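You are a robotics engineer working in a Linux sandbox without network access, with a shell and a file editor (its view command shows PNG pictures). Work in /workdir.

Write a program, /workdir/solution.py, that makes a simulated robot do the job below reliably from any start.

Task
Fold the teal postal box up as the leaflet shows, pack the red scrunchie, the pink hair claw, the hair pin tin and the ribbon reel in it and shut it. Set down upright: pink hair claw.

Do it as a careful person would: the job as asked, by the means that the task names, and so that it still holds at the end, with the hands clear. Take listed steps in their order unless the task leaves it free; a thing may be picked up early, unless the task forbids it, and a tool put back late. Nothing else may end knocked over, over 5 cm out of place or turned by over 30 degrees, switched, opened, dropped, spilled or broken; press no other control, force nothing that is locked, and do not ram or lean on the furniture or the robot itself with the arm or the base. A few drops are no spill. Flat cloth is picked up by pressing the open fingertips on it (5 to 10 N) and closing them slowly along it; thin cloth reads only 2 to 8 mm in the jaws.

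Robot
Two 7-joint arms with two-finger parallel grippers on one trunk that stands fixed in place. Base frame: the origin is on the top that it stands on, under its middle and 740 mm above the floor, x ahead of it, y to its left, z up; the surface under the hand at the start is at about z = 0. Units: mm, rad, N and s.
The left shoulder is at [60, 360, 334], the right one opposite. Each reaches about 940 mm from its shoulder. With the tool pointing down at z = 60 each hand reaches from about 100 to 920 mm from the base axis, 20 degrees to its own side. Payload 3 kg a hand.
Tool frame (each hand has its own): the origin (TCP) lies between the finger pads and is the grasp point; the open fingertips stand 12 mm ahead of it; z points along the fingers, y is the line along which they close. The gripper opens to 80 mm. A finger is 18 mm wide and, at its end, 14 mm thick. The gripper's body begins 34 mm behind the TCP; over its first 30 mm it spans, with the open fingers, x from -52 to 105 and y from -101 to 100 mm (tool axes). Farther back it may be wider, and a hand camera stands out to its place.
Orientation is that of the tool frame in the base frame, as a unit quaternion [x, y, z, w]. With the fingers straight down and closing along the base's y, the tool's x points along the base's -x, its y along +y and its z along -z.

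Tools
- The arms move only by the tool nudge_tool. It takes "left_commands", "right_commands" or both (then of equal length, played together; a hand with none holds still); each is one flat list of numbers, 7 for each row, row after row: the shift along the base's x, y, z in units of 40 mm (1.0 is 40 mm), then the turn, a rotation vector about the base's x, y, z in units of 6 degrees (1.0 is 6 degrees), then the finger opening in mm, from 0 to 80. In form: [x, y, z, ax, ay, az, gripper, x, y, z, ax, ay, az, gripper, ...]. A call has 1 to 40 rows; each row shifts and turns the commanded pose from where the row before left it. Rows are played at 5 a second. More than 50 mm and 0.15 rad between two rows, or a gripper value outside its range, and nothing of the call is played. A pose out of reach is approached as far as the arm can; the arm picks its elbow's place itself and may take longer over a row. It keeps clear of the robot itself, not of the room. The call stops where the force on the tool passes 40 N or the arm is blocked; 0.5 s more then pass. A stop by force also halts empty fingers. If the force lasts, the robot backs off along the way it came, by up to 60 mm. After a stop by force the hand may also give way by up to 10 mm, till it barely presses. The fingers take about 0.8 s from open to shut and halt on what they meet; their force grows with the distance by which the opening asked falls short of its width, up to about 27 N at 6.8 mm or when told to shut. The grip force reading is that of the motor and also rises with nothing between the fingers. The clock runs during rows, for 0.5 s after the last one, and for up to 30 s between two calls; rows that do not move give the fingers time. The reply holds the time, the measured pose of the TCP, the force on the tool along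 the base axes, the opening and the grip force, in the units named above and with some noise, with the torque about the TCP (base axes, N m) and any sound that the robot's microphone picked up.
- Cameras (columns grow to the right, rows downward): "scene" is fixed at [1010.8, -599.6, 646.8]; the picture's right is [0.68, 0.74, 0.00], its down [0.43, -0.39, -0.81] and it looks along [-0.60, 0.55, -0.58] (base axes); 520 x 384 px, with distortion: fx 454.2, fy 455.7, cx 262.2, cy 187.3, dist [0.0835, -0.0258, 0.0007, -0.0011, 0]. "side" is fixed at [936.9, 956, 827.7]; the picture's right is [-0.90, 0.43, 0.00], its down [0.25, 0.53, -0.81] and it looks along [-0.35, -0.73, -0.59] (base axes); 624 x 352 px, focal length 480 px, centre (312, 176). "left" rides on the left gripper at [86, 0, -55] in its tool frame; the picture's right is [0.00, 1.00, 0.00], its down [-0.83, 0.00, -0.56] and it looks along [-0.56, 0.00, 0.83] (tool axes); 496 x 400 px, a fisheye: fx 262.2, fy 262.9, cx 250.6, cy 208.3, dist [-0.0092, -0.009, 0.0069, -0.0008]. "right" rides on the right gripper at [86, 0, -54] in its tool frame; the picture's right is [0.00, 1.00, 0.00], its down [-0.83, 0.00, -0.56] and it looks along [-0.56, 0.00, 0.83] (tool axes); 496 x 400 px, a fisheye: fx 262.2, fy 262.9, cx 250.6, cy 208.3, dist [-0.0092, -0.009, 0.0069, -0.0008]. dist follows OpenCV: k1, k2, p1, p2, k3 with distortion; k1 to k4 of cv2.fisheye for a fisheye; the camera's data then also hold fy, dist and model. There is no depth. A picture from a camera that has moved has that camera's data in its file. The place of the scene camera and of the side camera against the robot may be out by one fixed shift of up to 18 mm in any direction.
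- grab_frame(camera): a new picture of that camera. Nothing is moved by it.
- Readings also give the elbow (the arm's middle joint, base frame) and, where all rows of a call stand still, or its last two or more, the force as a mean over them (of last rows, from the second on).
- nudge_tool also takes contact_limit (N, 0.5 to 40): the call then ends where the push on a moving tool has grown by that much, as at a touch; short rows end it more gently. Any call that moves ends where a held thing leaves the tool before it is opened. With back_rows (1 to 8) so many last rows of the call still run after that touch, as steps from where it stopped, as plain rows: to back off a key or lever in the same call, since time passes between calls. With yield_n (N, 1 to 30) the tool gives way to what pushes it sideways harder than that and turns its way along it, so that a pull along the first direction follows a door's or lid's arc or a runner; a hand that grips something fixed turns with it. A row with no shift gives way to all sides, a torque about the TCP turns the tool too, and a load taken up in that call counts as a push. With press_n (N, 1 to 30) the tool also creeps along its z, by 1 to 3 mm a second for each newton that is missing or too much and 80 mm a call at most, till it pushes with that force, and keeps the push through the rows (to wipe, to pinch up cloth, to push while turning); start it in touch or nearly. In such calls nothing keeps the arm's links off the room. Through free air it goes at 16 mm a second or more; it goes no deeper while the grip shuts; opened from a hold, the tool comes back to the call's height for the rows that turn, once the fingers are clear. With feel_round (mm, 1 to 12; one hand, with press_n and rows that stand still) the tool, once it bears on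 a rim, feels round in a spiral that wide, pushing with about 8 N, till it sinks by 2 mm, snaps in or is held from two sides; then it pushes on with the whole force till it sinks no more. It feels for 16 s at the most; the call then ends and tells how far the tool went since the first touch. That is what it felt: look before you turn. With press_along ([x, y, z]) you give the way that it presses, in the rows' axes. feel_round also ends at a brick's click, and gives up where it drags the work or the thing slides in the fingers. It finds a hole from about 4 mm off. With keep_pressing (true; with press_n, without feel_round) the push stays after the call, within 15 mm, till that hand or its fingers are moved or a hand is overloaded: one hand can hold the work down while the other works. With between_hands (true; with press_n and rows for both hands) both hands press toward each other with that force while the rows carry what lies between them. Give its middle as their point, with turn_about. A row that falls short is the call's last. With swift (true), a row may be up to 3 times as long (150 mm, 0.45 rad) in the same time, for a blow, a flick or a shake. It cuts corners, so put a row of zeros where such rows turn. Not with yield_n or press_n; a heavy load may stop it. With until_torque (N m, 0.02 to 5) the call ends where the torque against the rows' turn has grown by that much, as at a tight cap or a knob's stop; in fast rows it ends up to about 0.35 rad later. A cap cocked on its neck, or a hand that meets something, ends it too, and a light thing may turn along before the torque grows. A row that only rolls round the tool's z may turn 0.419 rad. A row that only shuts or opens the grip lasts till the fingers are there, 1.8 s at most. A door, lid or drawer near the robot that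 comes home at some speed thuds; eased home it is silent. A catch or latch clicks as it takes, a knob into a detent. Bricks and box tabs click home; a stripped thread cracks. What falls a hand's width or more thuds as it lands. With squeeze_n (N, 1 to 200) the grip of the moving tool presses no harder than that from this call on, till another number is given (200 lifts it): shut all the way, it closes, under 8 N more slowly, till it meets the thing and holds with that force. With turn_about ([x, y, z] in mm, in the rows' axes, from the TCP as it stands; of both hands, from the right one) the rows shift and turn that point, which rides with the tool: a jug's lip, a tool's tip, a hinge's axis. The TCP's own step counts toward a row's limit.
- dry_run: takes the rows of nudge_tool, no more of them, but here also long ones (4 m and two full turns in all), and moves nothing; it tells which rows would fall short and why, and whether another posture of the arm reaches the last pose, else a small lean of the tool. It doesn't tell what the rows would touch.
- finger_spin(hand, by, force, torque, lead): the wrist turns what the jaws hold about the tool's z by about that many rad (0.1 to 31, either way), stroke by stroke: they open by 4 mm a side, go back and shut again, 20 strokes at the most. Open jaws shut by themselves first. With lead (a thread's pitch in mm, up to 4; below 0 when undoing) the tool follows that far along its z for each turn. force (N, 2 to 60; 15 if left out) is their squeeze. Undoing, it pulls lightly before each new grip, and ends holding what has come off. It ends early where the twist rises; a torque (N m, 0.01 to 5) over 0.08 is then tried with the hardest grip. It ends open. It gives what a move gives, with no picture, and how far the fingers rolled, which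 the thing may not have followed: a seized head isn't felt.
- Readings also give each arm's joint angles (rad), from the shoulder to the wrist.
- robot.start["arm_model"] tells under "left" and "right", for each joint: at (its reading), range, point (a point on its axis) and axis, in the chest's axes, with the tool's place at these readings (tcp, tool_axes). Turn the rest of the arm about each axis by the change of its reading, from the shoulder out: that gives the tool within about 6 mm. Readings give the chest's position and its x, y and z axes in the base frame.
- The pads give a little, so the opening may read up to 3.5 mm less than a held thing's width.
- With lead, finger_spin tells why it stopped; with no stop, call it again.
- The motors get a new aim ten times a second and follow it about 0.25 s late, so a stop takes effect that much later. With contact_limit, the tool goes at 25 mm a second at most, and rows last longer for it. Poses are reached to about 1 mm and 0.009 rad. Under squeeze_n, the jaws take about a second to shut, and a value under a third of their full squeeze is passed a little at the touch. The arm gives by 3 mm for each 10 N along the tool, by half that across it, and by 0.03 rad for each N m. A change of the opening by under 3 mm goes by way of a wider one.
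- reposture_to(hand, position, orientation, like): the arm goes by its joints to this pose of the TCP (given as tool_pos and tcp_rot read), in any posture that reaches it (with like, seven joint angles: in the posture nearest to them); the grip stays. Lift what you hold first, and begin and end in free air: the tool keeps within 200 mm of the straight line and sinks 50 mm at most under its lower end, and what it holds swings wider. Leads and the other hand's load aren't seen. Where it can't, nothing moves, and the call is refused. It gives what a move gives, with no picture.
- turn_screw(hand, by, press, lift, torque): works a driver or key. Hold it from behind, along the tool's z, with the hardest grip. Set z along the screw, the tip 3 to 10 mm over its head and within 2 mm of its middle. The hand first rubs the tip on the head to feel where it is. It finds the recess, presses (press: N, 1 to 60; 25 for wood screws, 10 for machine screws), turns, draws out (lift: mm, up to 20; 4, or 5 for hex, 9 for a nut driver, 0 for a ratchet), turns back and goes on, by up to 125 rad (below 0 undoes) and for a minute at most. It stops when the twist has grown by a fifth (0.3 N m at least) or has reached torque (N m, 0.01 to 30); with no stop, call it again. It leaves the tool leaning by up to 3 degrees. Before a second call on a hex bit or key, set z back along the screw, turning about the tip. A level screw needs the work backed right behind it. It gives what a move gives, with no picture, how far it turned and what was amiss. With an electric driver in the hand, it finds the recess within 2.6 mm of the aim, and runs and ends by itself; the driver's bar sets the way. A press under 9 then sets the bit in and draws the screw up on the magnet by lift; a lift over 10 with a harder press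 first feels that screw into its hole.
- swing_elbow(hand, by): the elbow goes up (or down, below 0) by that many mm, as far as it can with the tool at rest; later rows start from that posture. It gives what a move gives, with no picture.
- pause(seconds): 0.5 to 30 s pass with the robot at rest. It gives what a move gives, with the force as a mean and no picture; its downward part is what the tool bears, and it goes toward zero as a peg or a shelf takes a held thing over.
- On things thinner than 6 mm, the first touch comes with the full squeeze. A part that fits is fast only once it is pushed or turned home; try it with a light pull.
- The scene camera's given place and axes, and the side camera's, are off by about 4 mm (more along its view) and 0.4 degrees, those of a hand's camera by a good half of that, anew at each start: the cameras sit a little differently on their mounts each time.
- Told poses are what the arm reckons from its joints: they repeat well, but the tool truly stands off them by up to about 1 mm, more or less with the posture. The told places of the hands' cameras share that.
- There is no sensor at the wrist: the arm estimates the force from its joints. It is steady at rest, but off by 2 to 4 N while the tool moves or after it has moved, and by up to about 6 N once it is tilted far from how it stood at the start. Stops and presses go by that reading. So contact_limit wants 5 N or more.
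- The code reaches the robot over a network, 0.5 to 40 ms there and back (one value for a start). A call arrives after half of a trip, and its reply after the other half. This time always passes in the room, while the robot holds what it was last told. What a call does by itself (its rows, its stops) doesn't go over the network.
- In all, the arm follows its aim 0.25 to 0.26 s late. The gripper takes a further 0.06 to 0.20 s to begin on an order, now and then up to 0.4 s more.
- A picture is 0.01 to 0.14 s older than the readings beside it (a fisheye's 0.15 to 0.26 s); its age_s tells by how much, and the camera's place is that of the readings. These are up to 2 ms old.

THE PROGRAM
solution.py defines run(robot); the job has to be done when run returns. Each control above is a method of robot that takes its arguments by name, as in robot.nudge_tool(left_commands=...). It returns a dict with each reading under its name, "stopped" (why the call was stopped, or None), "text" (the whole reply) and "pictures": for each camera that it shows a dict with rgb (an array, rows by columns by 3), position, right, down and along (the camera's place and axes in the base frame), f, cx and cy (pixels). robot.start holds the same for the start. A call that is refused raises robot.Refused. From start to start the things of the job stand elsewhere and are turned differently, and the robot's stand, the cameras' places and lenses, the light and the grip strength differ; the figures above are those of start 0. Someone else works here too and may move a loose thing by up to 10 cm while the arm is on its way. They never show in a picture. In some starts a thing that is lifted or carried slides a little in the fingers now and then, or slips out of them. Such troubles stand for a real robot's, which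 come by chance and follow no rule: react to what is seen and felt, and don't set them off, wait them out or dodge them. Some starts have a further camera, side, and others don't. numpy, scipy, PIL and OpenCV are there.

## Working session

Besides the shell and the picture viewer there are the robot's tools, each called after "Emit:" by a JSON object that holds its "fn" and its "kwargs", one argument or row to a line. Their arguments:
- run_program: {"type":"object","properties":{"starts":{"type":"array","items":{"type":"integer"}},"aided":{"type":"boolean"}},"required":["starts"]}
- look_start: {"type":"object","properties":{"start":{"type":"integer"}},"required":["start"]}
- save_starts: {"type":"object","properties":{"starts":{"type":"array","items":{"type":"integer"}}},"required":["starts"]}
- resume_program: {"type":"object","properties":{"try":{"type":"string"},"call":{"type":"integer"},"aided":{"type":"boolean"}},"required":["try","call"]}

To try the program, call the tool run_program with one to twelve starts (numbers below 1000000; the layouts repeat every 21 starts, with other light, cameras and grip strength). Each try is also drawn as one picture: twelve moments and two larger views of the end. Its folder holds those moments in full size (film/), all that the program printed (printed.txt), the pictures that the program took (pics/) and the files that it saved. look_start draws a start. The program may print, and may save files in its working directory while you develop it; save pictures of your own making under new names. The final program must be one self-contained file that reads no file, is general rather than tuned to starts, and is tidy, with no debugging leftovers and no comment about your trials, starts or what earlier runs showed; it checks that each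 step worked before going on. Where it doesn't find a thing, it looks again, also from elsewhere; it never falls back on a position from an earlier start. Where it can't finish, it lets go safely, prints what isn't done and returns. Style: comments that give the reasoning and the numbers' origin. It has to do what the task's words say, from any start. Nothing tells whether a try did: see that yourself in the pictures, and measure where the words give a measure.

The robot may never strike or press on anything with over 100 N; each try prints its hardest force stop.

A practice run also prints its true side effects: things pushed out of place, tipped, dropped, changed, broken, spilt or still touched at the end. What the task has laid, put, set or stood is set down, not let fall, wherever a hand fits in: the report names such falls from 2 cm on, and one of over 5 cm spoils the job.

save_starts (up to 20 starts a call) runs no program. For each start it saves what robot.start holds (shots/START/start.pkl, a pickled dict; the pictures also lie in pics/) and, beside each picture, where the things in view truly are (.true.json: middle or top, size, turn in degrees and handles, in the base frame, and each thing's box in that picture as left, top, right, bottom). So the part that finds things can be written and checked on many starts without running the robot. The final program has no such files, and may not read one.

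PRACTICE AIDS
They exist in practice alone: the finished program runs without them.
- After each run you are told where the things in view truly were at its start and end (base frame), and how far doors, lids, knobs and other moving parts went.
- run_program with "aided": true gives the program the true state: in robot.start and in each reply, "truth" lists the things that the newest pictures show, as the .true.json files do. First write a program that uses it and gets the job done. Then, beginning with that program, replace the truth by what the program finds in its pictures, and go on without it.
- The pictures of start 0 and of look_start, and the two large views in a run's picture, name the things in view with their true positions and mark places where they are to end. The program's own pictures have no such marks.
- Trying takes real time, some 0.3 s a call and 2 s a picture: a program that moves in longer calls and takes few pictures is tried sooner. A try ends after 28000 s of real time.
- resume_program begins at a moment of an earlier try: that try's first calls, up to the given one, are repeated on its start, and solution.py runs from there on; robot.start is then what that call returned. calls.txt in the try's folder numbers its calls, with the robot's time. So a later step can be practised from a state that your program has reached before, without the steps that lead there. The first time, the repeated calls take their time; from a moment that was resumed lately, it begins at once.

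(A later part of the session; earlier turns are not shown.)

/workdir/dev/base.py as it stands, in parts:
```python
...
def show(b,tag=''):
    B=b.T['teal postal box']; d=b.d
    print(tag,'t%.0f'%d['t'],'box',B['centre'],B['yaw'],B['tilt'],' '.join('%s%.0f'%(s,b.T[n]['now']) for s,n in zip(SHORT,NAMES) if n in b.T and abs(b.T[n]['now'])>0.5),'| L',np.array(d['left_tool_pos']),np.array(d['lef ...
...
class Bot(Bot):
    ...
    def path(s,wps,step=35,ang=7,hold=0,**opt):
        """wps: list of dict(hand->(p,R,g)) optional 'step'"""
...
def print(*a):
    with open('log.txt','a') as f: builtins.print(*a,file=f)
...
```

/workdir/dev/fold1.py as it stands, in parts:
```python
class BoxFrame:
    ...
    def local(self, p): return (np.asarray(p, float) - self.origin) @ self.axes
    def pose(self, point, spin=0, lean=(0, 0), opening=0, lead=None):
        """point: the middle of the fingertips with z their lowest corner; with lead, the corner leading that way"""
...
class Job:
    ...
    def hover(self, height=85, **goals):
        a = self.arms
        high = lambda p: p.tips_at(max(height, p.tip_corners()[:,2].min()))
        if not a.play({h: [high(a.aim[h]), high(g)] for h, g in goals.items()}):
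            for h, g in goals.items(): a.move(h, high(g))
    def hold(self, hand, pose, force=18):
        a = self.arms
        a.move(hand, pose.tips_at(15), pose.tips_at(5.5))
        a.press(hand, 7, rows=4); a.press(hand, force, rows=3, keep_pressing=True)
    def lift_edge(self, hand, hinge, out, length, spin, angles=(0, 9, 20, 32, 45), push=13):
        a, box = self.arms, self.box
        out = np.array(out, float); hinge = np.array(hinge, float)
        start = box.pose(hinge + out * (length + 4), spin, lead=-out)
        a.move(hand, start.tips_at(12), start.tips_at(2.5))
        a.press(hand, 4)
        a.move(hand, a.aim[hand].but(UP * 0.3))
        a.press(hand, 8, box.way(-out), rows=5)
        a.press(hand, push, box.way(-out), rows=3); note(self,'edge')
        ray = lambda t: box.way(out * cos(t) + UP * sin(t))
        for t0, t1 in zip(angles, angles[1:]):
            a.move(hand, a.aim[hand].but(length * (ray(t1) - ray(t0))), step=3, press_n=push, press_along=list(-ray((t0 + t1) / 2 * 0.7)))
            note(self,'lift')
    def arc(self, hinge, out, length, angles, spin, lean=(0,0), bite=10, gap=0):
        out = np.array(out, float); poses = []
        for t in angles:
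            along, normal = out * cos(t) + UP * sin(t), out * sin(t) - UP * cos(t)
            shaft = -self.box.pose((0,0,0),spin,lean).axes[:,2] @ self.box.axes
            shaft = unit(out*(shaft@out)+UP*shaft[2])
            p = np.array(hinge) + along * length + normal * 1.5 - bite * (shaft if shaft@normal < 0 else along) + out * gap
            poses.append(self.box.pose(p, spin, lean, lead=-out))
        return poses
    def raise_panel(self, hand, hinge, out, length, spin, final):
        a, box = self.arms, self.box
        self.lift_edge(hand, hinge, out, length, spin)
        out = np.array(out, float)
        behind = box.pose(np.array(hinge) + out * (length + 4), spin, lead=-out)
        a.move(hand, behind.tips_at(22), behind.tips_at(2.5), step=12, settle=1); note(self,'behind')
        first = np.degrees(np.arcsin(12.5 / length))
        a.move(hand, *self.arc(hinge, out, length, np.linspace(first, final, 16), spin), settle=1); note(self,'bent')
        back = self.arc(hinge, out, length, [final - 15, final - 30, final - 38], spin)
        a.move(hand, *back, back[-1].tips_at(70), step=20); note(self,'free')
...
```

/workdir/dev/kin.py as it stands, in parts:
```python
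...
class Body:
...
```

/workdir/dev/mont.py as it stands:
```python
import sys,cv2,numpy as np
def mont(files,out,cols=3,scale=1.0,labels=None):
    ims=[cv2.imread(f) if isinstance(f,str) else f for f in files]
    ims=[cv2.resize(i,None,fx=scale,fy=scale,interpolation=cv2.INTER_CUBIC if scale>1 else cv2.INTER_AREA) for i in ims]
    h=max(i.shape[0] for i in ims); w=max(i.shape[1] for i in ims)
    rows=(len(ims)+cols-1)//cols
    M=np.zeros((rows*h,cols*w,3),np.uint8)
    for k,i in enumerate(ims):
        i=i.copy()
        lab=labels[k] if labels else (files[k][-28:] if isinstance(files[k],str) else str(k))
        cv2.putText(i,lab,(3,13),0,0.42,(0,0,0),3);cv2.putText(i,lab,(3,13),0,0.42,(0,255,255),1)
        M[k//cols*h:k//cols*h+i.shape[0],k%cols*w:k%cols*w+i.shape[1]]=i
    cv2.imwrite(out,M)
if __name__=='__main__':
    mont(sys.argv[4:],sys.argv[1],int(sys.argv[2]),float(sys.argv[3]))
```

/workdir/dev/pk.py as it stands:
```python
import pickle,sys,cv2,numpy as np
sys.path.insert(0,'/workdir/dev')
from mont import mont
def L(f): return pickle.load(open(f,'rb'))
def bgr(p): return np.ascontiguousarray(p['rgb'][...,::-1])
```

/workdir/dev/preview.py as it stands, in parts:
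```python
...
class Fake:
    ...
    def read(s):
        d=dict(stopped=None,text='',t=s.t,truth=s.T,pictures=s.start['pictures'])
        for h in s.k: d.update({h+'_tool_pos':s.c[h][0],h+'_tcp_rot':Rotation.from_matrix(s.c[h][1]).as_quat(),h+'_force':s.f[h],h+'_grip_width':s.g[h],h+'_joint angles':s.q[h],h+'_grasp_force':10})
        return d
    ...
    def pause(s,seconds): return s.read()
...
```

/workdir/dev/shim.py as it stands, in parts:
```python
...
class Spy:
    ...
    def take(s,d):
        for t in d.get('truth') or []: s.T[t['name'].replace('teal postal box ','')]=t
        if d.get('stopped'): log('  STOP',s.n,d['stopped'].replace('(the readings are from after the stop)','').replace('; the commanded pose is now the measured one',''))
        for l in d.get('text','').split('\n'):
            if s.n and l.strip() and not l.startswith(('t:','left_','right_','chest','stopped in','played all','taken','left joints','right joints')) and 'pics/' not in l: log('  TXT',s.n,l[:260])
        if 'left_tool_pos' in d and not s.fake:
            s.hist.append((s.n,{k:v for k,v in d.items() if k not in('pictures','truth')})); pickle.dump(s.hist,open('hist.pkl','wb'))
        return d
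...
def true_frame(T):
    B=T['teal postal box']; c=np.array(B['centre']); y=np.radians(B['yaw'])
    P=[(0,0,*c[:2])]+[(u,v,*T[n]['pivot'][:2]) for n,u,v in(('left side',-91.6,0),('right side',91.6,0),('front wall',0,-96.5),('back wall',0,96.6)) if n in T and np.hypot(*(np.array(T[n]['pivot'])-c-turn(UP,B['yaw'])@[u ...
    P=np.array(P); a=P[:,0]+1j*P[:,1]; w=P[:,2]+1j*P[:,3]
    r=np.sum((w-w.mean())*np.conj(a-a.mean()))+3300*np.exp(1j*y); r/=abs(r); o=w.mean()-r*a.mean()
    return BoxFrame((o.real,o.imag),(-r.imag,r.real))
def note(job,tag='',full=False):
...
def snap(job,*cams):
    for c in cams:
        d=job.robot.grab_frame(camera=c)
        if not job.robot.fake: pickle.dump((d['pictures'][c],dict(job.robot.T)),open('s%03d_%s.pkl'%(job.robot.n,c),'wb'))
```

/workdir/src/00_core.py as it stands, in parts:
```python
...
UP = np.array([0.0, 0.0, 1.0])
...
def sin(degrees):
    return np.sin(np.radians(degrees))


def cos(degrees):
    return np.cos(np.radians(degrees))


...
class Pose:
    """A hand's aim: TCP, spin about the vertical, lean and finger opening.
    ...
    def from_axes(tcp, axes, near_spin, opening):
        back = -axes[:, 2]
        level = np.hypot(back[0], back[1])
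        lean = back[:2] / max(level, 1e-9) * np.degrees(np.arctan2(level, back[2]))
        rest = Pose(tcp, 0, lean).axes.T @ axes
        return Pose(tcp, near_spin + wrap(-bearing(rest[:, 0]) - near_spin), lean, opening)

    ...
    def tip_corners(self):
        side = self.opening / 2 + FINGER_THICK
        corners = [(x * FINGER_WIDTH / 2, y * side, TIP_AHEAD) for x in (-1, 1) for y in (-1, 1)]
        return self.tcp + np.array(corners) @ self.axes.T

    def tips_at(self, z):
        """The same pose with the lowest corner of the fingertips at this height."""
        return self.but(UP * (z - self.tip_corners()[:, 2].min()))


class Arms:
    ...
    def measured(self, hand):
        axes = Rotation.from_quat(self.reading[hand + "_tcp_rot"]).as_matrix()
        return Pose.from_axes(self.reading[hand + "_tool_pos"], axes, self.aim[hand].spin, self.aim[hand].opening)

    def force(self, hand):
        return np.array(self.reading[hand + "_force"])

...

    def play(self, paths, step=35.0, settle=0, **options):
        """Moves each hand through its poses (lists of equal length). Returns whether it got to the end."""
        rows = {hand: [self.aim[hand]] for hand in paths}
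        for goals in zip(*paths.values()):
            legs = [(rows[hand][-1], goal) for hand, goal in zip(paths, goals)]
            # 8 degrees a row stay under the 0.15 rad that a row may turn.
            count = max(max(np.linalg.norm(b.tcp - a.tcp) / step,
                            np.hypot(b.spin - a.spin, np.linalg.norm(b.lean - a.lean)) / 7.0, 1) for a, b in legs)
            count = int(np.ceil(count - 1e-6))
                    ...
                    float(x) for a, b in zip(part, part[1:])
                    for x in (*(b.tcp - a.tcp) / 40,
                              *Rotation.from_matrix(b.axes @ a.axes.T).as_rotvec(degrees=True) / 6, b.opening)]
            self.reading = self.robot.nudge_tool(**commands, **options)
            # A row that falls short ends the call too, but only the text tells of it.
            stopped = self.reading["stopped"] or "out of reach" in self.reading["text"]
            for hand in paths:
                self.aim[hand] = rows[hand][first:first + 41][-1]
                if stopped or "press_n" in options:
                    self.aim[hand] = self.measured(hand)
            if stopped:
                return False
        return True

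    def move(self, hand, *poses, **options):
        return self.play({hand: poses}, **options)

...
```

```bash
cd /workdir && dev/log
```

```text
#2 t4 look box 526 61 4.8  |F 0 -249 329.2 f -1 1 1 g0 |K -59 129 334.5 f -1 -1 -1 g80
  TXT 3 left hand out of reach, approached as far as the arm can: row 13 (row 13: the arm would meet the other arm; short by 11.0 mm and 0.017 rad)
#13 t18 edge box 525 60 4.0 RS2 |F 149 -24 0.3 f 11 2 2 g0 |K -35 39 3.4 f -7 0 18 g80
#14 t20 lift box 525 59 3.8 RS10 |F 149 -24 6.8 f 12 -1 -0 g0 |K -34 40 3.6 f -9 -0 19 g80
#15 t21 lift box 524 59 3.7 RS21 |F 146 -24 16.2 f 12 -2 0 g0 |K -34 39 3.6 f -11 3 20 g80
#16 t22 lift box 524 59 3.7 RS34 |F 141 -24 26.8 f 10 -1 3 g0 |K -34 39 3.5 f -11 2 19 g80
#17 t24 lift box 524 59 3.7 RS49 |F 133 -23 35.7 f 9 -3 6 g0 |K -34 39 3.5 f -10 2 18 g80
#18 t25 behind box 524 59 3.7 RS21 |F 151 -18 -1.5 f -1 0 1 g0 |K -34 39 3.5 f -9 2 18 g80
#19 t30 bent box 524 59 3.7 RS123 |F 82 -19 34.5 f 4 2 1 g0 |K -34 39 3.5 f -7 2 18 g80
#20 t31 free box 525 59 3.8 RS61 |F 107 -19 66.5 f -1 2 2 g0 |K -34 39 3.6 f -7 2 20 g80
  TXT 21 left hand out of reach, approached as far as the arm can: row 2 (row 2: the arm would meet the other arm; short by 9.0 mm and 0.0 rad)
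  STOP 28 stopped in row 4 (left hand): the force on the tool passed its limit at 40 N 
  TXT 28 stops so far: 1, the hardest at 40 N
  TXT 29 stops so far: 1, the hardest at 40 N
  TXT 30 stops so far: 1, the hardest at 40 N
  TXT 31 stops so far: 1, the hardest at 40 N
#31 t45 edge box 533 61 4.0  |F 38 -35 3.3 f -1 2 3 g79 |K -149 25 0.7 f -3 0 0 g0
  TXT 32 stops so far: 1, the hardest at 40 N
#32 t46 lift box 536 61 4.2  |F 34 -36 3.3 f -1 2 2 g80 |K -145 25 8.3 f -1 -1 1 g0
  TXT 33 stops so far: 1, the hardest at 40 N
#33 t47 lift box 536 61 4.2  |F 34 -36 3.3 f -1 2 2 g79 |K -129 25 15.3 f -2 1 -1 g0
  TXT 34 stops so far: 1, the hardest at 40 N
#34 t48 lift box 536 61 4.2  |F 34 -36 3.3 f -1 3 2 g79 |K -114 25 20.3 f -3 -0 -1 g0
  TXT 35 stops so far: 1, the hardest at 40 N
#35 t50 lift box 536 61 4.2  |F 34 -36 3.3 f -0 2 2 g79 |K -99 25 25.3 f -2 1 0 g0
  TXT 36 stops so far: 1, the hardest at 40 N
#36 t52 behind box 536 61 4.1  |F 34 -36 3.3 f -1 2 2 g79 |K -167 25 2.7 f 1 -1 -1 g0
  TXT 37 left hand out of reach, approached as far as the arm can: row 16 (row 16: the arm would meet the other arm; short by 5.0 mm and 0.0 rad)
  TXT 37 stops so far: 1, the hardest at 40 N
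#37 t56 bent box 537 61 4.1  |F 34 -36 3.3 f -2 2 2 g79 |K -101 24 39.4 f -1 0 0 g0
  TXT 38 left hand out of reach, approached as far as the arm can: row 5 (row 5: the arm would meet the other arm; short by 12.0 mm and 0.0 rad)
  TXT 38 stops so far: 1, the hardest at 40 N
#38 t58 free box 537 61 4.1  |F 34 -36 3.3 f -2 1 3 g79 |K -122 24 57.9 f -2 -0 0 g0
  TXT 39 stops so far: 1, the hardest at 40 N
  TXT 40 stops so far: 1, the hardest at 40 N
  TXT 41 stops so far: 1, the hardest at 40 N
  TXT 42 stops so far: 1, the hardest at 40 N
  TXT 43 stops so far: 1, the hardest at 40 N
  TXT 44 stops so far: 1, the hardest at 40 N
#44 t70 ear box 528 62 1.7 RS46 RFE-2 |F 63 -89 19.5 f -1 2 -0 g0 |K 1 190 3.3 f -5 -1 11 g80
  TXT 45 stops so far: 1, the hardest at 40 N
#45 t71 free box 528 62 1.7  |F 72 -115 65.4 f -2 1 1 g0 |K 1 190 3.3 f -7 -0 15 g80
  TXT 46 stops so far: 1, the hardest at 40 N
  TXT 47 stops so far: 1, the hardest at 40 N
#47 t77 ear box 528 62 1.7  |F -37 -94 20.1 f -2 3 1 g0 |K 1 190 3.3 f -6 1 13 g80
  TXT 48 stops so far: 1, the hardest at 40 N
#48 t78 free box 528 62 1.7  |F -44 -119 65.5 f -2 -0 2 g0 |K 1 190 3.2 f -6 0 13 g80
  TXT 49 stops so far: 1, the hardest at 40 N
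  TXT 50 stops so far: 1, the hardest at 40 N
  TXT 51 stops so far: 1, the hardest at 40 N
  TXT 52 stops so far: 1, the hardest at 40 N
  TXT 53 stops so far: 1, the hardest at 40 N
  TXT 54 stops so far: 1, the hardest at 40 N
#54 t89 ear box 528 62 1.8  |F 1 -135 3.2 f -2 -2 14 g80 |K -50 87 14.4 f -1 0 0 g0
  TXT 55 stops so far: 1, the hardest at 40 N
#55 t90 free box 528 62 1.8  |F 1 -135 3.2 f -2 -2 14 g80 |K -57 112 59.3 f -1 -1 -0 g0
  TXT 56 stops so far: 1, the hardest at 40 N
  TXT 57 stops so far: 1, the hardest at 40 N
#57 t96 ear box 526 62 2.1 RS43 RBE-2 |F 2 -135 3.2 f -5 -3 14 g80 |K 53 88 15.0 f -0 -1 -0 g0
  TXT 58 stops so far: 1, the hardest at 40 N
#58 t98 free box 526 62 2.1  |F 2 -135 3.2 f -4 -4 14 g80 |K 58 111 59.7 f -0 -1 0 g0
#58 t98 ears box 526 62 2.1 LS0 RS43 LFE0 RFE-1 LBE0 RBE-2 FW-0 WT0 IW0 BW0 LID-0 LW0 RW0 |F 2 -135 3.2 f -4 -4 14 g80 |K 58 111 59.7 f -0 -1 0 g0
```

```bash
cd /workdir && python3 - <<'E'
s=open('src/00_core.py').read()
s=s.replace("""        return Pose.from_axes(self.reading[hand + "_tool_pos"], axes, self.aim[hand].spin, self.aim[hand].opening)
""","""        # The three joints that stand about upright tell on which of its turns the wrist is.
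        joints = np.degrees(self.reading[hand + "_joint angles"])
        return Pose.from_axes(self.reading[hand + "_tool_pos"], axes, joints[0] + joints[2] - joints[6],
                              self.aim[hand].opening)
""")
s=s.replace("step=35.0, settle=0, **options):","step=35.0, settle=0, free=False, **options):").replace("""if stopped or "press_n" in options:""","""if stopped or free or "press_n" in options:""")
open('src/00_core.py','w').write(s)
s=open('dev/shim.py').read()
s=s.replace("'taken',","'taken','stops so far',")
open('dev/shim.py','w').write(s)
s=open('dev/fold1.py').read()
s=s.replace("for h, g in goals.items()}):","for h, g in goals.items()}, free=True, settle=1):").replace("a.move(h, high(g))","a.move(h, high(g), free=True, settle=1)")
s=s.replace("a.move(hand, behind.tips_at(22), behind.tips_at(2.5), step=12, settle=1)","a.move(hand, behind.tips_at(22), step=12, free=True); a.move(hand, behind.tips_at(2.5), step=12)")
open('dev/fold1.py','w').write(s)
E
cat > dev/m2.py <<'E'
def _loc(self): self.box=true_frame(self.robot.T)
Job.locate=_loc
def run(robot):
    job=Job(Spy(robot)); job.locate(); a=job.arms; box=job.box; F,K=box.front,box.back
    H=((91.6,-25,1.5),(1,0,0),49.7); note(job,'start')
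    def go(t0,t1,tag): a.move(F,*job.arc(*H,np.linspace(t0,t1,int(abs(t1-t0)/7)+2),180),settle=1); note(job,tag)
    def wait(n):
        for i in range(n): a.reading=job.robot.pause(seconds=3); note(job,'wait')
    go(15,70,'70'); go(70,15,'rel')
    go(15,70,'70'); wait(3); go(70,15,'rel')
    go(15,90,'90'); go(90,20,'rel')
    go(20,90,'90'); wait(3); go(90,25,'rel')
    go(25,119,'119'); go(119,30,'rel')
    go(30,119,'119'); wait(3); go(119,35,'rel'); wait(2)
    go(35,130,'130')
    job.hover(**{K:box.pose((-60,200,100),0,(0,0),80)}); note(job,'Kaway')
    for u,z in((72,28),(64,22),(60,16),(58,10)):
        a.move(F,box.pose((u,-25,z),180),step=4); note(job,'down')
        if np.linalg.norm(a.force(F))>20: break
    wait(1)
    a.move(F,box.pose((60,-25,80),180),step=6); note(job,'up'); wait(2)
E
cat src/00_core.py dev/fold1.py dev/shim.py dev/m2.py > solution.py
cat > tmp/cl.py <<'E'
import sys; sys.path.insert(0,'dev')
from pk import *; from kin import *
for run,ns in(('016_start4',(3,6,7)),('017_start4',(19,20,21,22,23,37,38))):
    H=dict(L(f'runs/{run}/hist.pkl')); k={h:Kin(H[0],h) for h in('left','right')}
    for n in ns:
        B={h:Body(k[h],np.array(H[n][h+'_joint angles']),H[n][h+'_grip_width']) for h in k}
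        print(run,n,round(B['left'].sd(B['right'].X)),round(B['right'].sd(B['left'].X)),'short' if 'out of reach' in H[n]['text'] else '', H[n]['right_elbow'],H[n]['left_elbow'])
E
python3 tmp/cl.py
```

```text
016_start4 3 69 69 short [332.0, -257.0, 483.0] [193.9, 292.1, 624.1]
016_start4 6 69 69  [344.9, -251.1, 450.0] [210.9, 279.9, 613.2]
016_start4 7 84 84  [307.0, -280.2, 531.9] [157.0, 282.0, 635.9]
017_start4 19 19 19  [370.1, -322.0, 431.0] [260.0, 250.8, 567.9]
017_start4 20 44 44  [367.0, -314.9, 435.0] [260.0, 250.8, 567.9]
017_start4 21 44 44 short [366.1, -316.0, 439.9] [272.0, 325.9, 580.0]
017_start4 22 1 0  [351.0, -349.9, 481.0] [272.9, 326.0, 579.8]
017_start4 23 101 101  [352.2, -349.2, 480.0] [180.0, 311.1, 634.0]
017_start4 37 37 37 short [368.1, -333.2, 437.9] [253.9, 309.9, 591.9]
017_start4 38 58 58 short [368.1, -333.2, 437.9] [232.9, 315.0, 607.1]
```

Emit:
{"fn": "resume_program", "kwargs": {
  "try": "017_start4",
  "call": 18,
  "aided": true
}}

```text
start 4: the program ran to its end; ended at 126 s after 34 calls; force stops 0; side effects: none; picture: runs/018_start4/film.png
truly, at the start (base frame, mm): teal postal box middle [526.0, 61.0, 2.0], turned 5.0 degrees; red scrunchie middle [495.0, -223.0, 14.0], its own corners [[517.0, -240.0, 14.0], [516.0, -204.0, 13.0], [472.0, -204.0, 13.0], [471.0, -238.0, 14.0]], 73% lying open; teal postal box inside top [526.0, 63.0, 3.0], turned 5.0 degrees; pink hair claw middle [491.0, -305.0, 19.0], turned 87.0 degrees; hair pin tin middle [401.0, -301.0, 14.0], turned 87.0 degrees; ribbon reel middle [405.0, -219.0, 15.0], turned 87.0 degrees; teal postal box right side middle [642.0, 71.0, 2.0], turned to 0.0 degrees (shut 90.0, open 0.0); teal postal box right back ear middle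 [632.0, 191.0, 2.0], turned to 0.0 degrees (shut 90.0, open 0.0); teal postal box back wall middle [516.0, 182.0, 2.0], turned to -0.0 degrees (shut 90.0, open 0.0); teal postal box right front ear middle [652.0, -51.0, 2.0], turned to -0.0 degrees (shut 90.0, open 0.0); teal postal box front wall middle [536.0, -60.0, 2.0], turned to -0.0 degrees (shut 90.0, open 0.0); order tray middle [448.0, -262.0, 6.0], turned 87.0 degrees; teal postal box right lid wing middle [612.0, 310.0, 2.0], turned to 0.0 degrees (shut 90.0, open 0.0); teal postal box wall top middle [539.0, -87.0, 2.0], turned to -0.0 degrees (shut 90.0, open 0.0); teal postal box left side middle [411.0, 52.0, 2.0], turned to 0.0 degrees (shut 90.0, open 0.0); teal postal box lid middle [507.0, 298.0, 2.0], turned to 0.0 degrees (shut 90.0, open 0.0)
truly, at the end (base frame, mm): teal postal box middle [461.0, 66.0, 2.0], turned -4.0 degrees; red scrunchie middle [495.0, -223.0, 14.0], its own corners [[517.0, -240.0, 14.0], [516.0, -204.0, 13.0], [472.0, -204.0, 13.0], [471.0, -238.0, 14.0]], 73% lying open; teal postal box inside top [462.0, 67.0, 3.0], turned -4.0 degrees; pink hair claw middle [491.0, -305.0, 19.0], turned 87.0 degrees; hair pin tin middle [401.0, -301.0, 14.0], turned 87.0 degrees; ribbon reel middle [405.0, -219.0, 15.0], turned 87.0 degrees; teal postal box right side middle [561.0, 58.0, 25.0], turned to 70.2 degrees (shut 90.0, open 0.0); teal postal box lid middle [479.0, 302.0, 2.0], turned to 0.0 degrees (shut 90.0, open 0.0); teal postal box right front ear middle [552.0, -64.0, 25.0], turned to -0.0 degrees (shut 90.0, open 0.0); teal postal box back wall middle [470.0, 187.0, 2.0], turned to -0.0 degrees (shut 90.0, open 0.0); teal postal box left lid wing middle [373.0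, 313.0, 2.0], turned to 0.0 degrees (shut 90.0, open 0.0); teal postal box right back ear middle [570.0, 179.0, 25.0], turned to 0.0 degrees (shut 90.0, open 0.0); teal postal box left back ear middle [355.0, 195.0, 2.0], turned to 0.1 degrees (shut 90.0, open 0.0); teal postal box right lid wing middle [585.0, 298.0, 2.0], turned to 0.0 degrees (shut 90.0, open 0.0); teal postal box front wall middle [453.0, -55.0, 2.0], turned to 0.0 degrees (shut 90.0, open 0.0); teal postal box lid flap middle [487.0, 414.0, 2.0], turned to 0.0 degrees (shut 90.0, open 0.0)
truly, parts that move: teal postal box right side turns from 90 (shut) to 0 (open) degrees: 0 at the start, 0 to 128.9 on the way, 70.2 at the end; teal postal box right back ear turns from 90 (shut) to 0 (open) degrees: 0 at the start, 0 to 0 on the way, 0 at the end; teal postal box back wall turns from 90 (shut) to 0 (open) degrees: -0 at the start, -0 to 0.1 on the way, -0 at the end; teal postal box right front ear turns from 90 (shut) to 0 (open) degrees: -0 at the start, -0 to -0 on the way, -0 at the end; teal postal box front wall turns from 90 (shut) to 0 (open) degrees: -0 at the start, -0 to -0 on the way, 0 at the end; teal postal box right lid wing turns from 90 (shut) to 0 (open) degrees: 0 at the start, 0 to 0 on the way, 0 at the end; teal postal box wall top turns from 90 (shut) to 0 (open) degrees: -0 at the start, -0 to -0 on the way, 0 at the end; teal postal box left side turns from 90 (shut) to 0 (open) degrees: 0 at the start, 0 to 0.1 on the way, 0.1 at the end
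```

```bash
cd /workdir && dev/log
```

```text
#0 t25 start box 524 59 3.7 RS21 |F 152 -18 -1.6 f -1 0 1 g0 |K -34 39 3.4 f -9 2 18 g80
#1 t28 70 box 524 59 3.7 RS67 |F 120 -25 39.2 f 6 1 2 g0 |K -33 39 3.5 f -8 2 19 g80
#2 t31 rel box 525 59 3.7 RS32 |F 148 -24 3.2 f -3 2 -1 g0 |K -34 39 3.5 f -7 2 19 g80
#3 t33 70 box 525 59 3.7 RS67 |F 120 -25 38.3 f 4 2 2 g0 |K -34 39 3.5 f -6 0 17 g80
#4 t37 wait box 525 59 3.7  |F 120 -25 38.3 f 4 2 2 g0 |K -34 39 3.4 f -6 0 17 g80
#5 t40 wait box 525 59 3.5  |F 120 -24 38.3 f 4 2 2 g0 |K -34 40 3.4 f -6 0 17 g80
#6 t44 wait box 525 59 3.5  |F 120 -24 38.3 f 4 2 2 g0 |K -34 40 3.4 f -6 -0 17 g80
#7 t46 rel box 525 59 3.7 RS38 |F 148 -25 3.6 f 0 3 0 g0 |K -34 39 3.4 f -6 -0 17 g80
#8 t50 90 box 525 59 3.7 RS90 |F 102 -25 42.0 f 4 3 0 g0 |K -34 39 3.4 f -6 1 20 g80
#9 t53 rel box 525 59 3.7 RS44 |F 146 -25 7.2 f -2 1 4 g0 |K -34 39 3.4 f -6 1 19 g80
#10 t56 90 box 525 59 3.7 RS90 |F 102 -25 42.0 f 2 3 2 g0 |K -34 39 3.4 f -7 1 19 g80
#11 t60 wait box 525 59 3.6  |F 102 -24 42.0 f 2 3 2 g0 |K -34 40 3.4 f -5 0 17 g80
#12 t63 wait box 525 59 3.5  |F 102 -24 42.0 f 2 3 3 g0 |K -34 40 3.4 f -5 0 17 g80
#13 t67 wait box 525 59 3.5  |F 102 -24 42.0 f 2 3 3 g0 |K -34 40 3.4 f -5 0 17 g80
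#14 t70 rel box 525 59 3.5 RS52 |F 145 -23 11.3 f -1 2 -0 g0 |K -34 40 3.4 f -6 -0 18 g80
#15 t73 119 box 525 59 3.5 RS117 |F 83 -24 38.5 f 2 1 2 g0 |K -34 40 3.4 f -7 1 19 g80
#16 t77 rel box 525 59 3.5 RS60 |F 144 -23 15.7 f -2 3 2 g0 |K -33 39 3.4 f -7 0 18 g80
#17 t80 119 box 525 59 3.5 RS117 |F 84 -24 39.1 f 3 1 1 g0 |K -33 39 3.4 f -7 -0 17 g80
#18 t84 wait box 525 59 3.5  |F 83 -24 39.1 f 3 1 2 g0 |K -34 40 3.4 f -6 -0 17 g80
#19 t88 wait box 525 59 3.5  |F 83 -24 39.1 f 3 1 2 g0 |K -34 39 3.4 f -6 -0 17 g80
#20 t91 wait box 525 59 3.5  |F 83 -24 39.1 f 3 1 2 g0 |K -34 39 3.4 f -6 -0 17 g80
#21 t95 rel box 525 59 3.5 RS68 |F 141 -23 19.3 f -1 1 -0 g0 |K -34 39 3.4 f -6 0 17 g80
#22 t98 wait box 525 59 3.5  |F 141 -23 19.5 f -1 -0 0 g0 |K -33 39 3.4 f -5 0 17 g80
#23 t102 wait box 525 59 3.5  |F 141 -23 19.5 f -2 0 0 g0 |K -33 39 3.4 f -5 0 18 g80
#24 t106 130 box 525 59 3.3 RS129 |F 76 -24 35.0 f 1 2 2 g0 |K -34 39 3.4 f -6 1 19 g80
  TXT 25 left hand out of reach, approached as far as the arm can: row 3 (row 3: the arm would meet the other arm; short by 14.0 mm and 0.0 rad)
#26 t108 Kaway box 487 62 -0.9 RS75 |F 116 -22 33.4 f -2 -0 1 g0 |K -38 192 99.4 f -2 -2 -1 g80
#27 t109 down box 482 63 -1.6 RS74 |F 117 -21 28.9 f -1 1 3 g0 |K -36 191 99.2 f -0 -2 -1 g80
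#28 t110 down box 472 64 -3.0 RS73 |F 119 -19 23.3 f -1 1 5 g0 |K -31 189 99.2 f -1 -1 0 g80
#29 t111 down box 467 65 -3.8  |F 120 -19 16.5 f 0 2 2 g0 |K -28 188 99.2 f -1 -2 -0 g80
#30 t112 down box 463 66 -4.1 RS71 |F 123 -19 13.1 f 0 2 5 g0 |K -25 187 99.3 f -1 -2 -0 g80
#31 t116 wait box 463 66 -4.1  |F 123 -18 12.8 f 1 2 5 g0 |K -25 187 99.3 f -1 -2 -1 g80
#32 t119 up box 461 66 -4.3  |F 127 -18 80.3 f -0 2 0 g0 |K -24 187 99.2 f -2 -0 -1 g80
#33 t122 wait box 461 66 -4.3  |F 127 -18 80.0 f -1 2 1 g0 |K -24 187 99.2 f -2 -1 -2 g80
#34 t126 wait box 461 66 -4.3  |F 127 -18 80.0 f -0 3 -0 g0 |K -24 187 99.2 f -2 -2 -2 g80
```

```bash
cd /workdir && sed -i 's/poses.append(self.box.pose(p, spin, lean, lead=-out))/poses.append(self.box.pose(p, spin, lean, lead=-out-0.3*UP))/' dev/fold1.py && cat > dev/m2.py <<'E'
def _loc(self): self.box=true_frame(self.robot.T)
Job.locate=_loc
def run(robot):
    job=Job(Spy(robot)); job.locate(); a=job.arms; box=job.box; F,K=box.front,box.back
    H=((91.6,-10,1.5),(1,0,0),49.7); note(job,'start'); LE=(0,-20)
    job.hover(**{F:box.pose((150,-100,80),180)}); job.hover(**{F:box.pose((150,-100,80),90,LE)}); job.hover(**{F:box.pose((140,-10,60),90,LE)})
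    def go(t0,t1,tag): a.move(F,*job.arc(*H,np.linspace(t0,t1,int(abs(t1-t0)/7)+2),90,LE),settle=1); note(job,tag)
    def wait(n):
        for i in range(n): a.reading=job.robot.pause(seconds=3); note(job,'wait')
    go(45,120,'120')
    for t in range(120,175,10):
        go(t,t+10,str(t+10))
        if np.linalg.norm(a.force(F))>14: break
    snap(job,'scene')
    go(t+10,60,'rel')
E
cat src/00_core.py dev/fold1.py dev/shim.py dev/m2.py > solution.py
```

```text
(no output)
```

Emit:
{"fn": "resume_program", "kwargs": {
  "try": "017_start4",
  "call": 20,
  "aided": true
}}

```text
start 4: the program ran to its end; ended at 48 s after 8 calls; force stops 0; side effects: post box is still touched; picture: runs/019_start4/film.png
truly, at the start (base frame, mm): teal postal box middle [526.0, 61.0, 2.0], turned 5.0 degrees; red scrunchie middle [495.0, -223.0, 14.0], its own corners [[517.0, -240.0, 14.0], [516.0, -204.0, 13.0], [472.0, -204.0, 13.0], [471.0, -238.0, 14.0]], 73% lying open; teal postal box inside top [526.0, 63.0, 3.0], turned 5.0 degrees; pink hair claw middle [491.0, -305.0, 19.0], turned 87.0 degrees; hair pin tin middle [401.0, -301.0, 14.0], turned 87.0 degrees; ribbon reel middle [405.0, -219.0, 15.0], turned 87.0 degrees; teal postal box right side middle [642.0, 71.0, 2.0], turned to 0.0 degrees (shut 90.0, open 0.0); teal postal box right back ear middle [632.0, 191.0, 2.0], turned to 0.0 degrees (shut 90.0, open 0.0); teal postal box back wall middle [516.0, 182.0, 2.0], turned to -0.0 degrees (shut 90.0, open 0.0); teal postal box right front ear middle [652.0, -51.0, 2.0], turned to -0.0 degrees (shut 90.0, open 0.0); teal postal box front wall middle [536.0, -60.0, 2.0], turned to -0.0 degrees (shut 90.0, open 0.0); order tray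 middle [448.0, -262.0, 6.0], turned 87.0 degrees; teal postal box right lid wing middle [612.0, 310.0, 2.0], turned to 0.0 degrees (shut 90.0, open 0.0); teal postal box wall top middle [539.0, -87.0, 2.0], turned to -0.0 degrees (shut 90.0, open 0.0); teal postal box left side middle [411.0, 52.0, 2.0], turned to 0.0 degrees (shut 90.0, open 0.0); teal postal box lid middle [507.0, 298.0, 2.0], turned to 0.0 degrees (shut 90.0, open 0.0)
truly, at the end (base frame, mm): teal postal box middle [524.0, 59.0, 2.0], turned 3.0 degrees; red scrunchie middle [495.0, -223.0, 14.0], its own corners [[517.0, -240.0, 14.0], [516.0, -204.0, 13.0], [472.0, -204.0, 13.0], [471.0, -238.0, 14.0]], 73% lying open; teal postal box inside top [524.0, 60.0, 3.0], turned 3.0 degrees; pink hair claw middle [491.0, -305.0, 19.0], turned 87.0 degrees; hair pin tin middle [401.0, -301.0, 14.0], turned 87.0 degrees; ribbon reel middle [405.0, -219.0, 15.0], turned 87.0 degrees; teal postal box right side middle [624.0, 64.0, 25.0], turned to 69.4 degrees (shut 90.0, open 0.0); teal postal box back wall middle [517.0, 180.0, 2.0], turned to 0.1 degrees (shut 90.0, open 0.0); teal postal box left side middle [408.0, 52.0, 2.0], turned to 0.1 degrees (shut 90.0, open 0.0); teal postal box left back ear middle [402.0, 172.0, 2.0], turned to 0.1 degrees (shut 90.0, open 0.0); teal postal box right front ear middle [631.0, -58.0, 24.0], turned to -0.0 degrees (shut 90.0, open 0.0); teal postal box right back ear middle [617.0, 185.0, 24.0], turned to 0.0 degrees (shut 90.0, open 0.0); teal postal box front wall middle [531.0, -63.0, 2.0], turned to -0.0 degrees (shut 90.0, open 0.0); teal postal box left front ear middle [416.0, -70.0, 2.0], turned to -0.0 degrees (shut 90.0, open 0.0); teal postal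 box wall top middle [533.0, -90.0, 2.0], turned to -0.0 degrees (shut 90.0, open 0.0); teal postal box lid middle [511.0, 295.0, 2.0], turned to -0.1 degrees (shut 90.0, open 0.0)
truly, parts that move: teal postal box right side turns from 90 (shut) to 0 (open) degrees: 0 at the start, 0 to 126.6 on the way, 69.4 at the end; teal postal box right back ear turns from 90 (shut) to 0 (open) degrees: 0 at the start, 0 to 0 on the way, 0 at the end; teal postal box back wall turns from 90 (shut) to 0 (open) degrees: -0 at the start, -0 to 0.1 on the way, 0.1 at the end; teal postal box right front ear turns from 90 (shut) to 0 (open) degrees: -0 at the start, -0 to -0 on the way, -0 at the end; teal postal box front wall turns from 90 (shut) to 0 (open) degrees: -0 at the start, -0 to -0 on the way, -0 at the end; teal postal box right lid wing turns from 90 (shut) to 0 (open) degrees: 0 at the start, 0 to 0 on the way, 0 at the end; teal postal box wall top turns from 90 (shut) to 0 (open) degrees: -0 at the start, -0 to -0 on the way, -0 at the end; teal postal box left side turns from 90 (shut) to 0 (open) degrees: 0 at the start, 0 to 0.1 on the way, 0.1 at the end
```

```bash
cd /workdir && dev/log
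```

```text
#0 t31 start box 525 59 3.8 RS61 |F 107 -19 66.3 f -1 2 2 g0 |K -34 39 3.5 f -7 2 20 g80
#4 t41 120 box 525 59 3.7 RS116 |F 88 -2 41.3 f 4 1 3 g0 |K -34 39 3.5 f -5 1 19 g80
#5 t43 130 box 525 59 3.5 RS121 |F 85 -1 39.4 f 10 3 5 g0 |K -34 40 3.5 f -6 -2 19 g80
#6 t44 140 box 524 59 3.3 RS127 |F 81 -2 37.3 f 16 1 8 g0 |K -34 39 3.5 f -10 -0 17 g80
#8 t48 rel box 524 59 3.3 RS69 |F 133 -0 37.4 f 1 2 2 g0 |K -34 39 3.5 f -7 -0 18 g80
```

```bash
cd /workdir && cat > dev/show.py <<'E'
import sys,glob; sys.path.insert(0,'/workdir/dev')
from pk import *; import cv2,numpy as np
# show.py [run] scale cols pattern... (pkl snaps or film frames)
a=sys.argv[1:]; run=sorted(glob.glob('/workdir/runs/%s*'%('' if a[0]=='-' else a[0])))[-1]; sc=float(a[1]); cols=int(a[2]); ims=[]
for p in a[3:]:
    crop=None
    if ':' in p: p,c=p.split(':'); crop=[int(x) for x in c.split(',')]
    for f in sorted(glob.glob(f'{run}/{p}')):
        im=np.ascontiguousarray(L(f)[0]['rgb'][:,:,::-1]) if f.endswith('pkl') else cv2.imread(f)
        if crop: im=im[crop[1]:crop[3],crop[0]:crop[2]]
        im=cv2.resize(im,None,fx=sc,fy=sc,interpolation=cv2.INTER_CUBIC if sc>1 else cv2.INTER_AREA); cv2.putText(im,f.split('/')[-1][:-4],(3,12),0,0.45,(0,255,255),1); ims.append(im)
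h=max(i.shape[0] for i in ims); w=max(i.shape[1] for i in ims); out=np.zeros((h*-(-len(ims)//cols),w*min(cols,len(ims)),3),np.uint8)
for k,i in enumerate(ims): out[k//cols*h:k//cols*h+i.shape[0],k%cols*w:k%cols*w+i.shape[1]]=i
cv2.imwrite('/workdir/tmp/a.png',out); print(out.shape)
E
python3 dev/show.py - 2 1 's*scene.pkl:150,20,480,300'
cat > tmp/cl.py <<'E'
import sys; sys.path.insert(0,'dev')
from pk import *; from kin import *
S=dict(L('runs/017_start4/hist.pkl'))[0]
for run,ns in(('019_start4',(4,5,6)),):
    H=dict(L(f'runs/{run}/hist.pkl')); k={h:Kin(S,h) for h in('left','right')}
    for n in ns:
        B={h:Body(k[h],np.array(H[n][h+'_joint angles']),H[n][h+'_grip_width']) for h in k}
        print(run,n,round(B['left'].sd(B['right'].X)),round(B['right'].sd(B['left'].X)),H[n]['right_force'],H[n]['right_wrist_torque'],H[n]['left_force'],H[n]['left_wrist_torque'])
E
python3 tmp/cl.py
```

```text
(560, 660, 3)
019_start4 4 -4 -4 [3.6, 1.0, 3.3] [-0.03, 0.26, 0.11] [-4.9, 0.2, 18.8] [0.12, 0.19, -0.2]
019_start4 5 -5 -4 [9.7, 3.8, 4.9] [-0.33, 0.87, 0.06] [-6.1, -1.9, 18.7] [0.29, -0.28, -0.24]
019_start4 6 -7 -4 [16.2, 2.3, 8.2] [-0.23, 1.61, 0.13] [-10.1, -0.7, 17.4] [0.44, -1.01, -0.39]
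```

View /workdir/tmp/a.png

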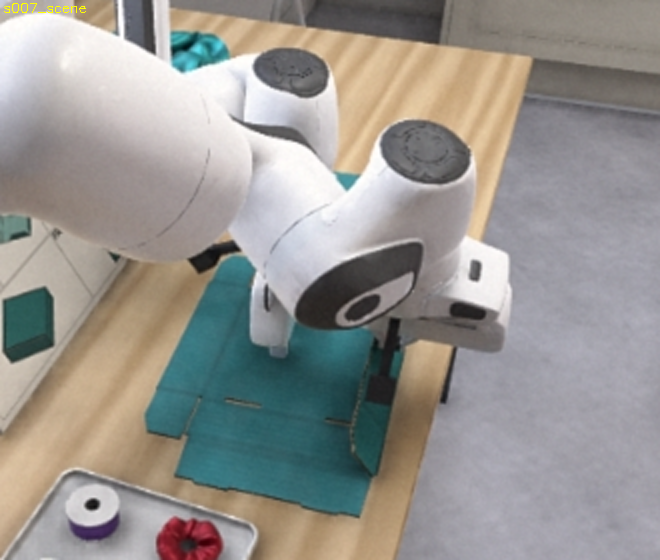

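```bash
cd /workdir && python3 - <<'E'
s=open('dev/m2.py').read()
s=s.replace("; job.hover(**{F:box.pose((140,-10,60),90,LE)})","\n    hold=box.pose((-100,60,0),0,(0,0),80); job.hover(**{K:hold}); job.hold(K,hold); job.hover(**{F:box.pose((140,-10,60),90,LE)})").replace("(-100,60,0)","(-78,110,0)").replace("(91.6,-10,1.5)","(91.6,-20,1.5)")
open('dev/m2.py','w').write(s)
E
cat src/00_core.py dev/fold1.py dev/shim.py dev/m2.py > solution.py
```

```text
(no output)
```

Emit:
{"fn": "resume_program", "kwargs": {
  "try": "017_start4",
  "call": 20,
  "aided": true
}}

```text
start 4: the program ran to its end; ended at 56 s after 14 calls; force stops 0; side effects: post box is still touched; post box lid is still touched; picture: runs/020_start4/film.png
truly, at the start (base frame, mm): teal postal box middle [526.0, 61.0, 2.0], turned 5.0 degrees; red scrunchie middle [495.0, -223.0, 14.0], its own corners [[517.0, -240.0, 14.0], [516.0, -204.0, 13.0], [472.0, -204.0, 13.0], [471.0, -238.0, 14.0]], 73% lying open; teal postal box inside top [526.0, 63.0, 3.0], turned 5.0 degrees; pink hair claw middle [491.0, -305.0, 19.0], turned 87.0 degrees; hair pin tin middle [401.0, -301.0, 14.0], turned 87.0 degrees; ribbon reel middle [405.0, -219.0, 15.0], turned 87.0 degrees; teal postal box right side middle [642.0, 71.0, 2.0], turned to 0.0 degrees (shut 90.0, open 0.0); teal postal box right back ear middle [632.0, 191.0, 2.0], turned to 0.0 degrees (shut 90.0, open 0.0); teal postal box back wall middle [516.0, 182.0, 2.0], turned to -0.0 degrees (shut 90.0, open 0.0); teal postal box right front ear middle [652.0, -51.0, 2.0], turned to -0.0 degrees (shut 90.0, open 0.0); teal postal box front wall middle [536.0, -60.0, 2.0], turned to -0.0 degrees (shut 90.0, open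 0.0); order tray middle [448.0, -262.0, 6.0], turned 87.0 degrees; teal postal box right lid wing middle [612.0, 310.0, 2.0], turned to 0.0 degrees (shut 90.0, open 0.0); teal postal box wall top middle [539.0, -87.0, 2.0], turned to -0.0 degrees (shut 90.0, open 0.0); teal postal box left side middle [411.0, 52.0, 2.0], turned to 0.0 degrees (shut 90.0, open 0.0); teal postal box lid middle [507.0, 298.0, 2.0], turned to 0.0 degrees (shut 90.0, open 0.0)
truly, at the end (base frame, mm): teal postal box middle [525.0, 59.0, 2.0], turned 4.0 degrees; red scrunchie middle [495.0, -223.0, 14.0], its own corners [[517.0, -240.0, 14.0], [516.0, -204.0, 13.0], [472.0, -204.0, 13.0], [471.0, -238.0, 14.0]], 73% lying open; teal postal box inside top [525.0, 61.0, 3.0], turned 4.0 degrees; pink hair claw middle [491.0, -305.0, 19.0], turned 87.0 degrees; hair pin tin middle [401.0, -301.0, 14.0], turned 87.0 degrees; ribbon reel middle [405.0, -219.0, 15.0], turned 87.0 degrees; teal postal box left back ear middle [402.0, 172.0, 2.0], turned to 0.1 degrees (shut 90.0, open 0.0); teal postal box right side middle [620.0, 65.0, 26.0], turned to 80.2 degrees (shut 90.0, open 0.0); teal postal box back wall middle [517.0, 180.0, 2.0], turned to 0.0 degrees (shut 90.0, open 0.0); teal postal box right front ear middle [632.0, -57.0, 25.0], turned to -7.8 degrees (shut 90.0, open 0.0); teal postal box left side middle [409.0, 52.0, 2.0], turned to 0.1 degrees (shut 90.0, open 0.0); teal postal box left lid wing middle [404.0, 292.0, 2.0], turned to 0.1 degrees (shut 90.0, open 0.0); teal postal box right back ear middle [617.0, 185.0, 25.0], turned to -7.8 degrees (shut 90.0, open 0.0); teal postal box lid middle [510.0, 296.0, 2.0], turned to 0.0 degrees (shut 90.0, open 0.0); teal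 postal box front wall middle [532.0, -62.0, 2.0], turned to -0.0 degrees (shut 90.0, open 0.0); teal postal box wall top middle [534.0, -90.0, 2.0], turned to -0.0 degrees (shut 90.0, open 0.0)
truly, parts that move: teal postal box right side turns from 90 (shut) to 0 (open) degrees: 0 at the start, 0 to 144.3 on the way, 80.2 at the end; teal postal box right back ear turns from 90 (shut) to 0 (open) degrees: 0 at the start, -20.6 to 0 on the way, -7.8 at the end; teal postal box back wall turns from 90 (shut) to 0 (open) degrees: -0 at the start, -0 to 0.1 on the way, 0 at the end; teal postal box right front ear turns from 90 (shut) to 0 (open) degrees: -0 at the start, -20.6 to -0 on the way, -7.8 at the end; teal postal box front wall turns from 90 (shut) to 0 (open) degrees: -0 at the start, -0 to -0 on the way, -0 at the end; teal postal box right lid wing turns from 90 (shut) to 0 (open) degrees: 0 at the start, 0 to 0 on the way, 0 at the end; teal postal box wall top turns from 90 (shut) to 0 (open) degrees: -0 at the start, -0 to -0 on the way, -0 at the end; teal postal box left side turns from 90 (shut) to 0 (open) degrees: 0 at the start, 0 to 0.1 on the way, 0.1 at the end
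```

```bash
cd /workdir && dev/log
```

```text
#0 t31 start box 525 59 3.8 RS61 |F 107 -19 66.3 f -1 2 2 g0 |K -34 39 3.5 f -7 2 20 g80
#8 t47 120 box 525 59 3.7 RS115 |F 88 -11 41.6 f 4 4 3 g0 |K -78 110 3.2 f -6 2 17 g80
#9 t48 130 box 525 59 3.5 RS125 |F 82 -11 38.3 f 2 3 5 g0 |K -78 110 3.2 f -6 2 17 g80
#10 t50 140 box 525 59 3.5 RS134 |F 77 -11 34.4 f 1 -0 7 g0 |K -78 110 3.2 f -6 3 17 g80
#11 t51 150 box 525 59 3.5 RS139 RFE-8 RBE-8 |F 74 -11 31.2 f 2 -2 11 g0 |K -78 110 3.2 f -7 3 17 g80
#12 t52 160 box 525 59 3.5 RS144 RFE-20 RBE-20 |F 71 -11 27.2 f 1 0 17 g0 |K -78 110 3.2 f -6 3 16 g80
#14 t56 rel box 525 59 3.6 RS80 RFE-8 RBE-8 |F 132 -10 37.1 f -3 2 3 g0 |K -79 110 3.2 f -7 4 18 g80
```

```bash
cd /workdir && python3 - <<'E'
s=open('dev/fold1.py').read()
s=s[:s.index("    def raise_panel")]
s=s.replace("""            note(self,'lift')
""","""        note(self,'lift')
""")
s+='''    def raise_side(self, side):
        a, box = self.arms, self.box
        hand, holder = (box.front, box.back)[::side]
        spin = 180 * side
        hold = box.pose((-62 * side, 38 * side, 0), 90 - 90 * side, (0, 0), 80)
        self.hover(**{hand: box.pose((155 * side, 0, 0), spin), holder: hold})
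        self.hold(holder, hold, 20)
        out = np.array([side, 0, 0.])
        self.lift_edge(hand, (91.6 * side, 0, 1.5), out, 49.7, spin)
        hinge = np.array([91.6 * side, -70 * side, 1.5])
        a.move(hand, box.pose((147 * side, 0, 24), spin, lead=-out), box.pose(hinge + out * 55 + UP * 20, spin, lead=-out), step=15, free=True)
        a.move(hand, box.pose(hinge + out * 54 + UP, spin, lead=-out), *self.arc(hinge, out, 49.7, np.linspace(15, 137, 18), spin), step=12, settle=12); note(self,'bent')
        back = self.arc(hinge, out, 49.7, [120, 100, 80, 62], spin)
        a.move(hand, *back, back[-1].tips_at(70), step=20, free=True); note(self,'free')
        self.locate()
    def sides(self):
        box = self.box; F, K = box.front, box.back
        self.raise_side(1)
        self.hover(**{F: box.pose((100, -100, 0), 180)})
        self.hover(**{K: box.pose((-130, 100, 0), -180)})
        self.raise_side(-1)
    def ear(self, hand, side, end, spin, final, lean=(0,0)):
        a, box = self.arms, self.box
        hinge = np.array([98 * side, 93.3 * end, 26]); poses = []
        base = box.pose((0,0,0), spin, lean); C = box.local(base.tip_corners())
        def at(t, gap=0):
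            along = np.array([-side * sin(t), end * cos(t), 0]); push = np.array([-side * cos(t), -end * sin(t), 0])
            return box.pose(hinge + along * 38 - push * (1.5 + gap + (C @ push).max()) - np.array([side * 7 * t / final, 0, 0]), spin, lean)
        self.hover(**{hand: at(0, 20)}, height=68)
        a.move(hand, at(0, 20), *[at(t) for t in np.linspace(0, final, 14)], step=20, settle=3); note(self,'ear')
        a.move(hand, *[at(t) for t in (125, 100, 75)], at(75).tips_at(68), step=20, free=True); note(self,'free')
    def ears(self):
        box = self.box; F, K = box.front, box.back
        hold = box.pose((0, 190, 0), -90, (0, 0), 80)
        self.hover(**{K: hold}); self.hover(**{F: box.pose((130, -130, 0), 90)})
        self.hold(K, hold, 20)
        for side in (1, -1): self.ear(F, side, -1, 90, 152)
        self.locate(); box=self.box
        hold = box.pose((0, -165, 0), 90, (0, 0), 80)
        self.hover(**{F: hold}); self.hover(**{K: box.pose((-130, 130, 0), -90)})
        self.hold(F, hold, 20)
        for side in (-1, 1): self.ear(K, side, 1, -90, 152)
        self.locate()
'''
open('dev/fold1.py','w').write(s)
E
cat src/00_core.py dev/fold1.py dev/shim.py dev/m1.py > solution.py; python3 dev/preview.py 4 2,450,-60,180,0
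```

```text
4 t=225 edge@71 lreach=-4676 lj7=0; bent@107 lreach=-4682 lleaf=11 arms=0 lj7=0; free@108 arms=10; ear@141 lreach=-4652 lj7=0; ear@195 lreach=-4647 lj7=0; free@196 lreach=-4129 lj7=0; ear@223 lreach=-4658 lj7=0; free@225 lreach=-4443 lj7=0
2,450,-60,180,0 t=257 edge@37 lreach=-4668 lj7=0; bent@73 lreach=-4594 arms=-4 lj7=0; free@74 arms=6; edge@125 lreach=-4673 arms=6 lj7=0 rj4=10; bent@138 arms=0; free@140 arms=10; ear@183 arms=6 lreach=-4585 lj7=0; free@185 lreach=-4178 lj7=0; ear@211 lreach=-4522 lj7=0; free@213 lreach=-3819 lj7=0; ear@247 lreach=-4639 lj7=0 rj4=4
```

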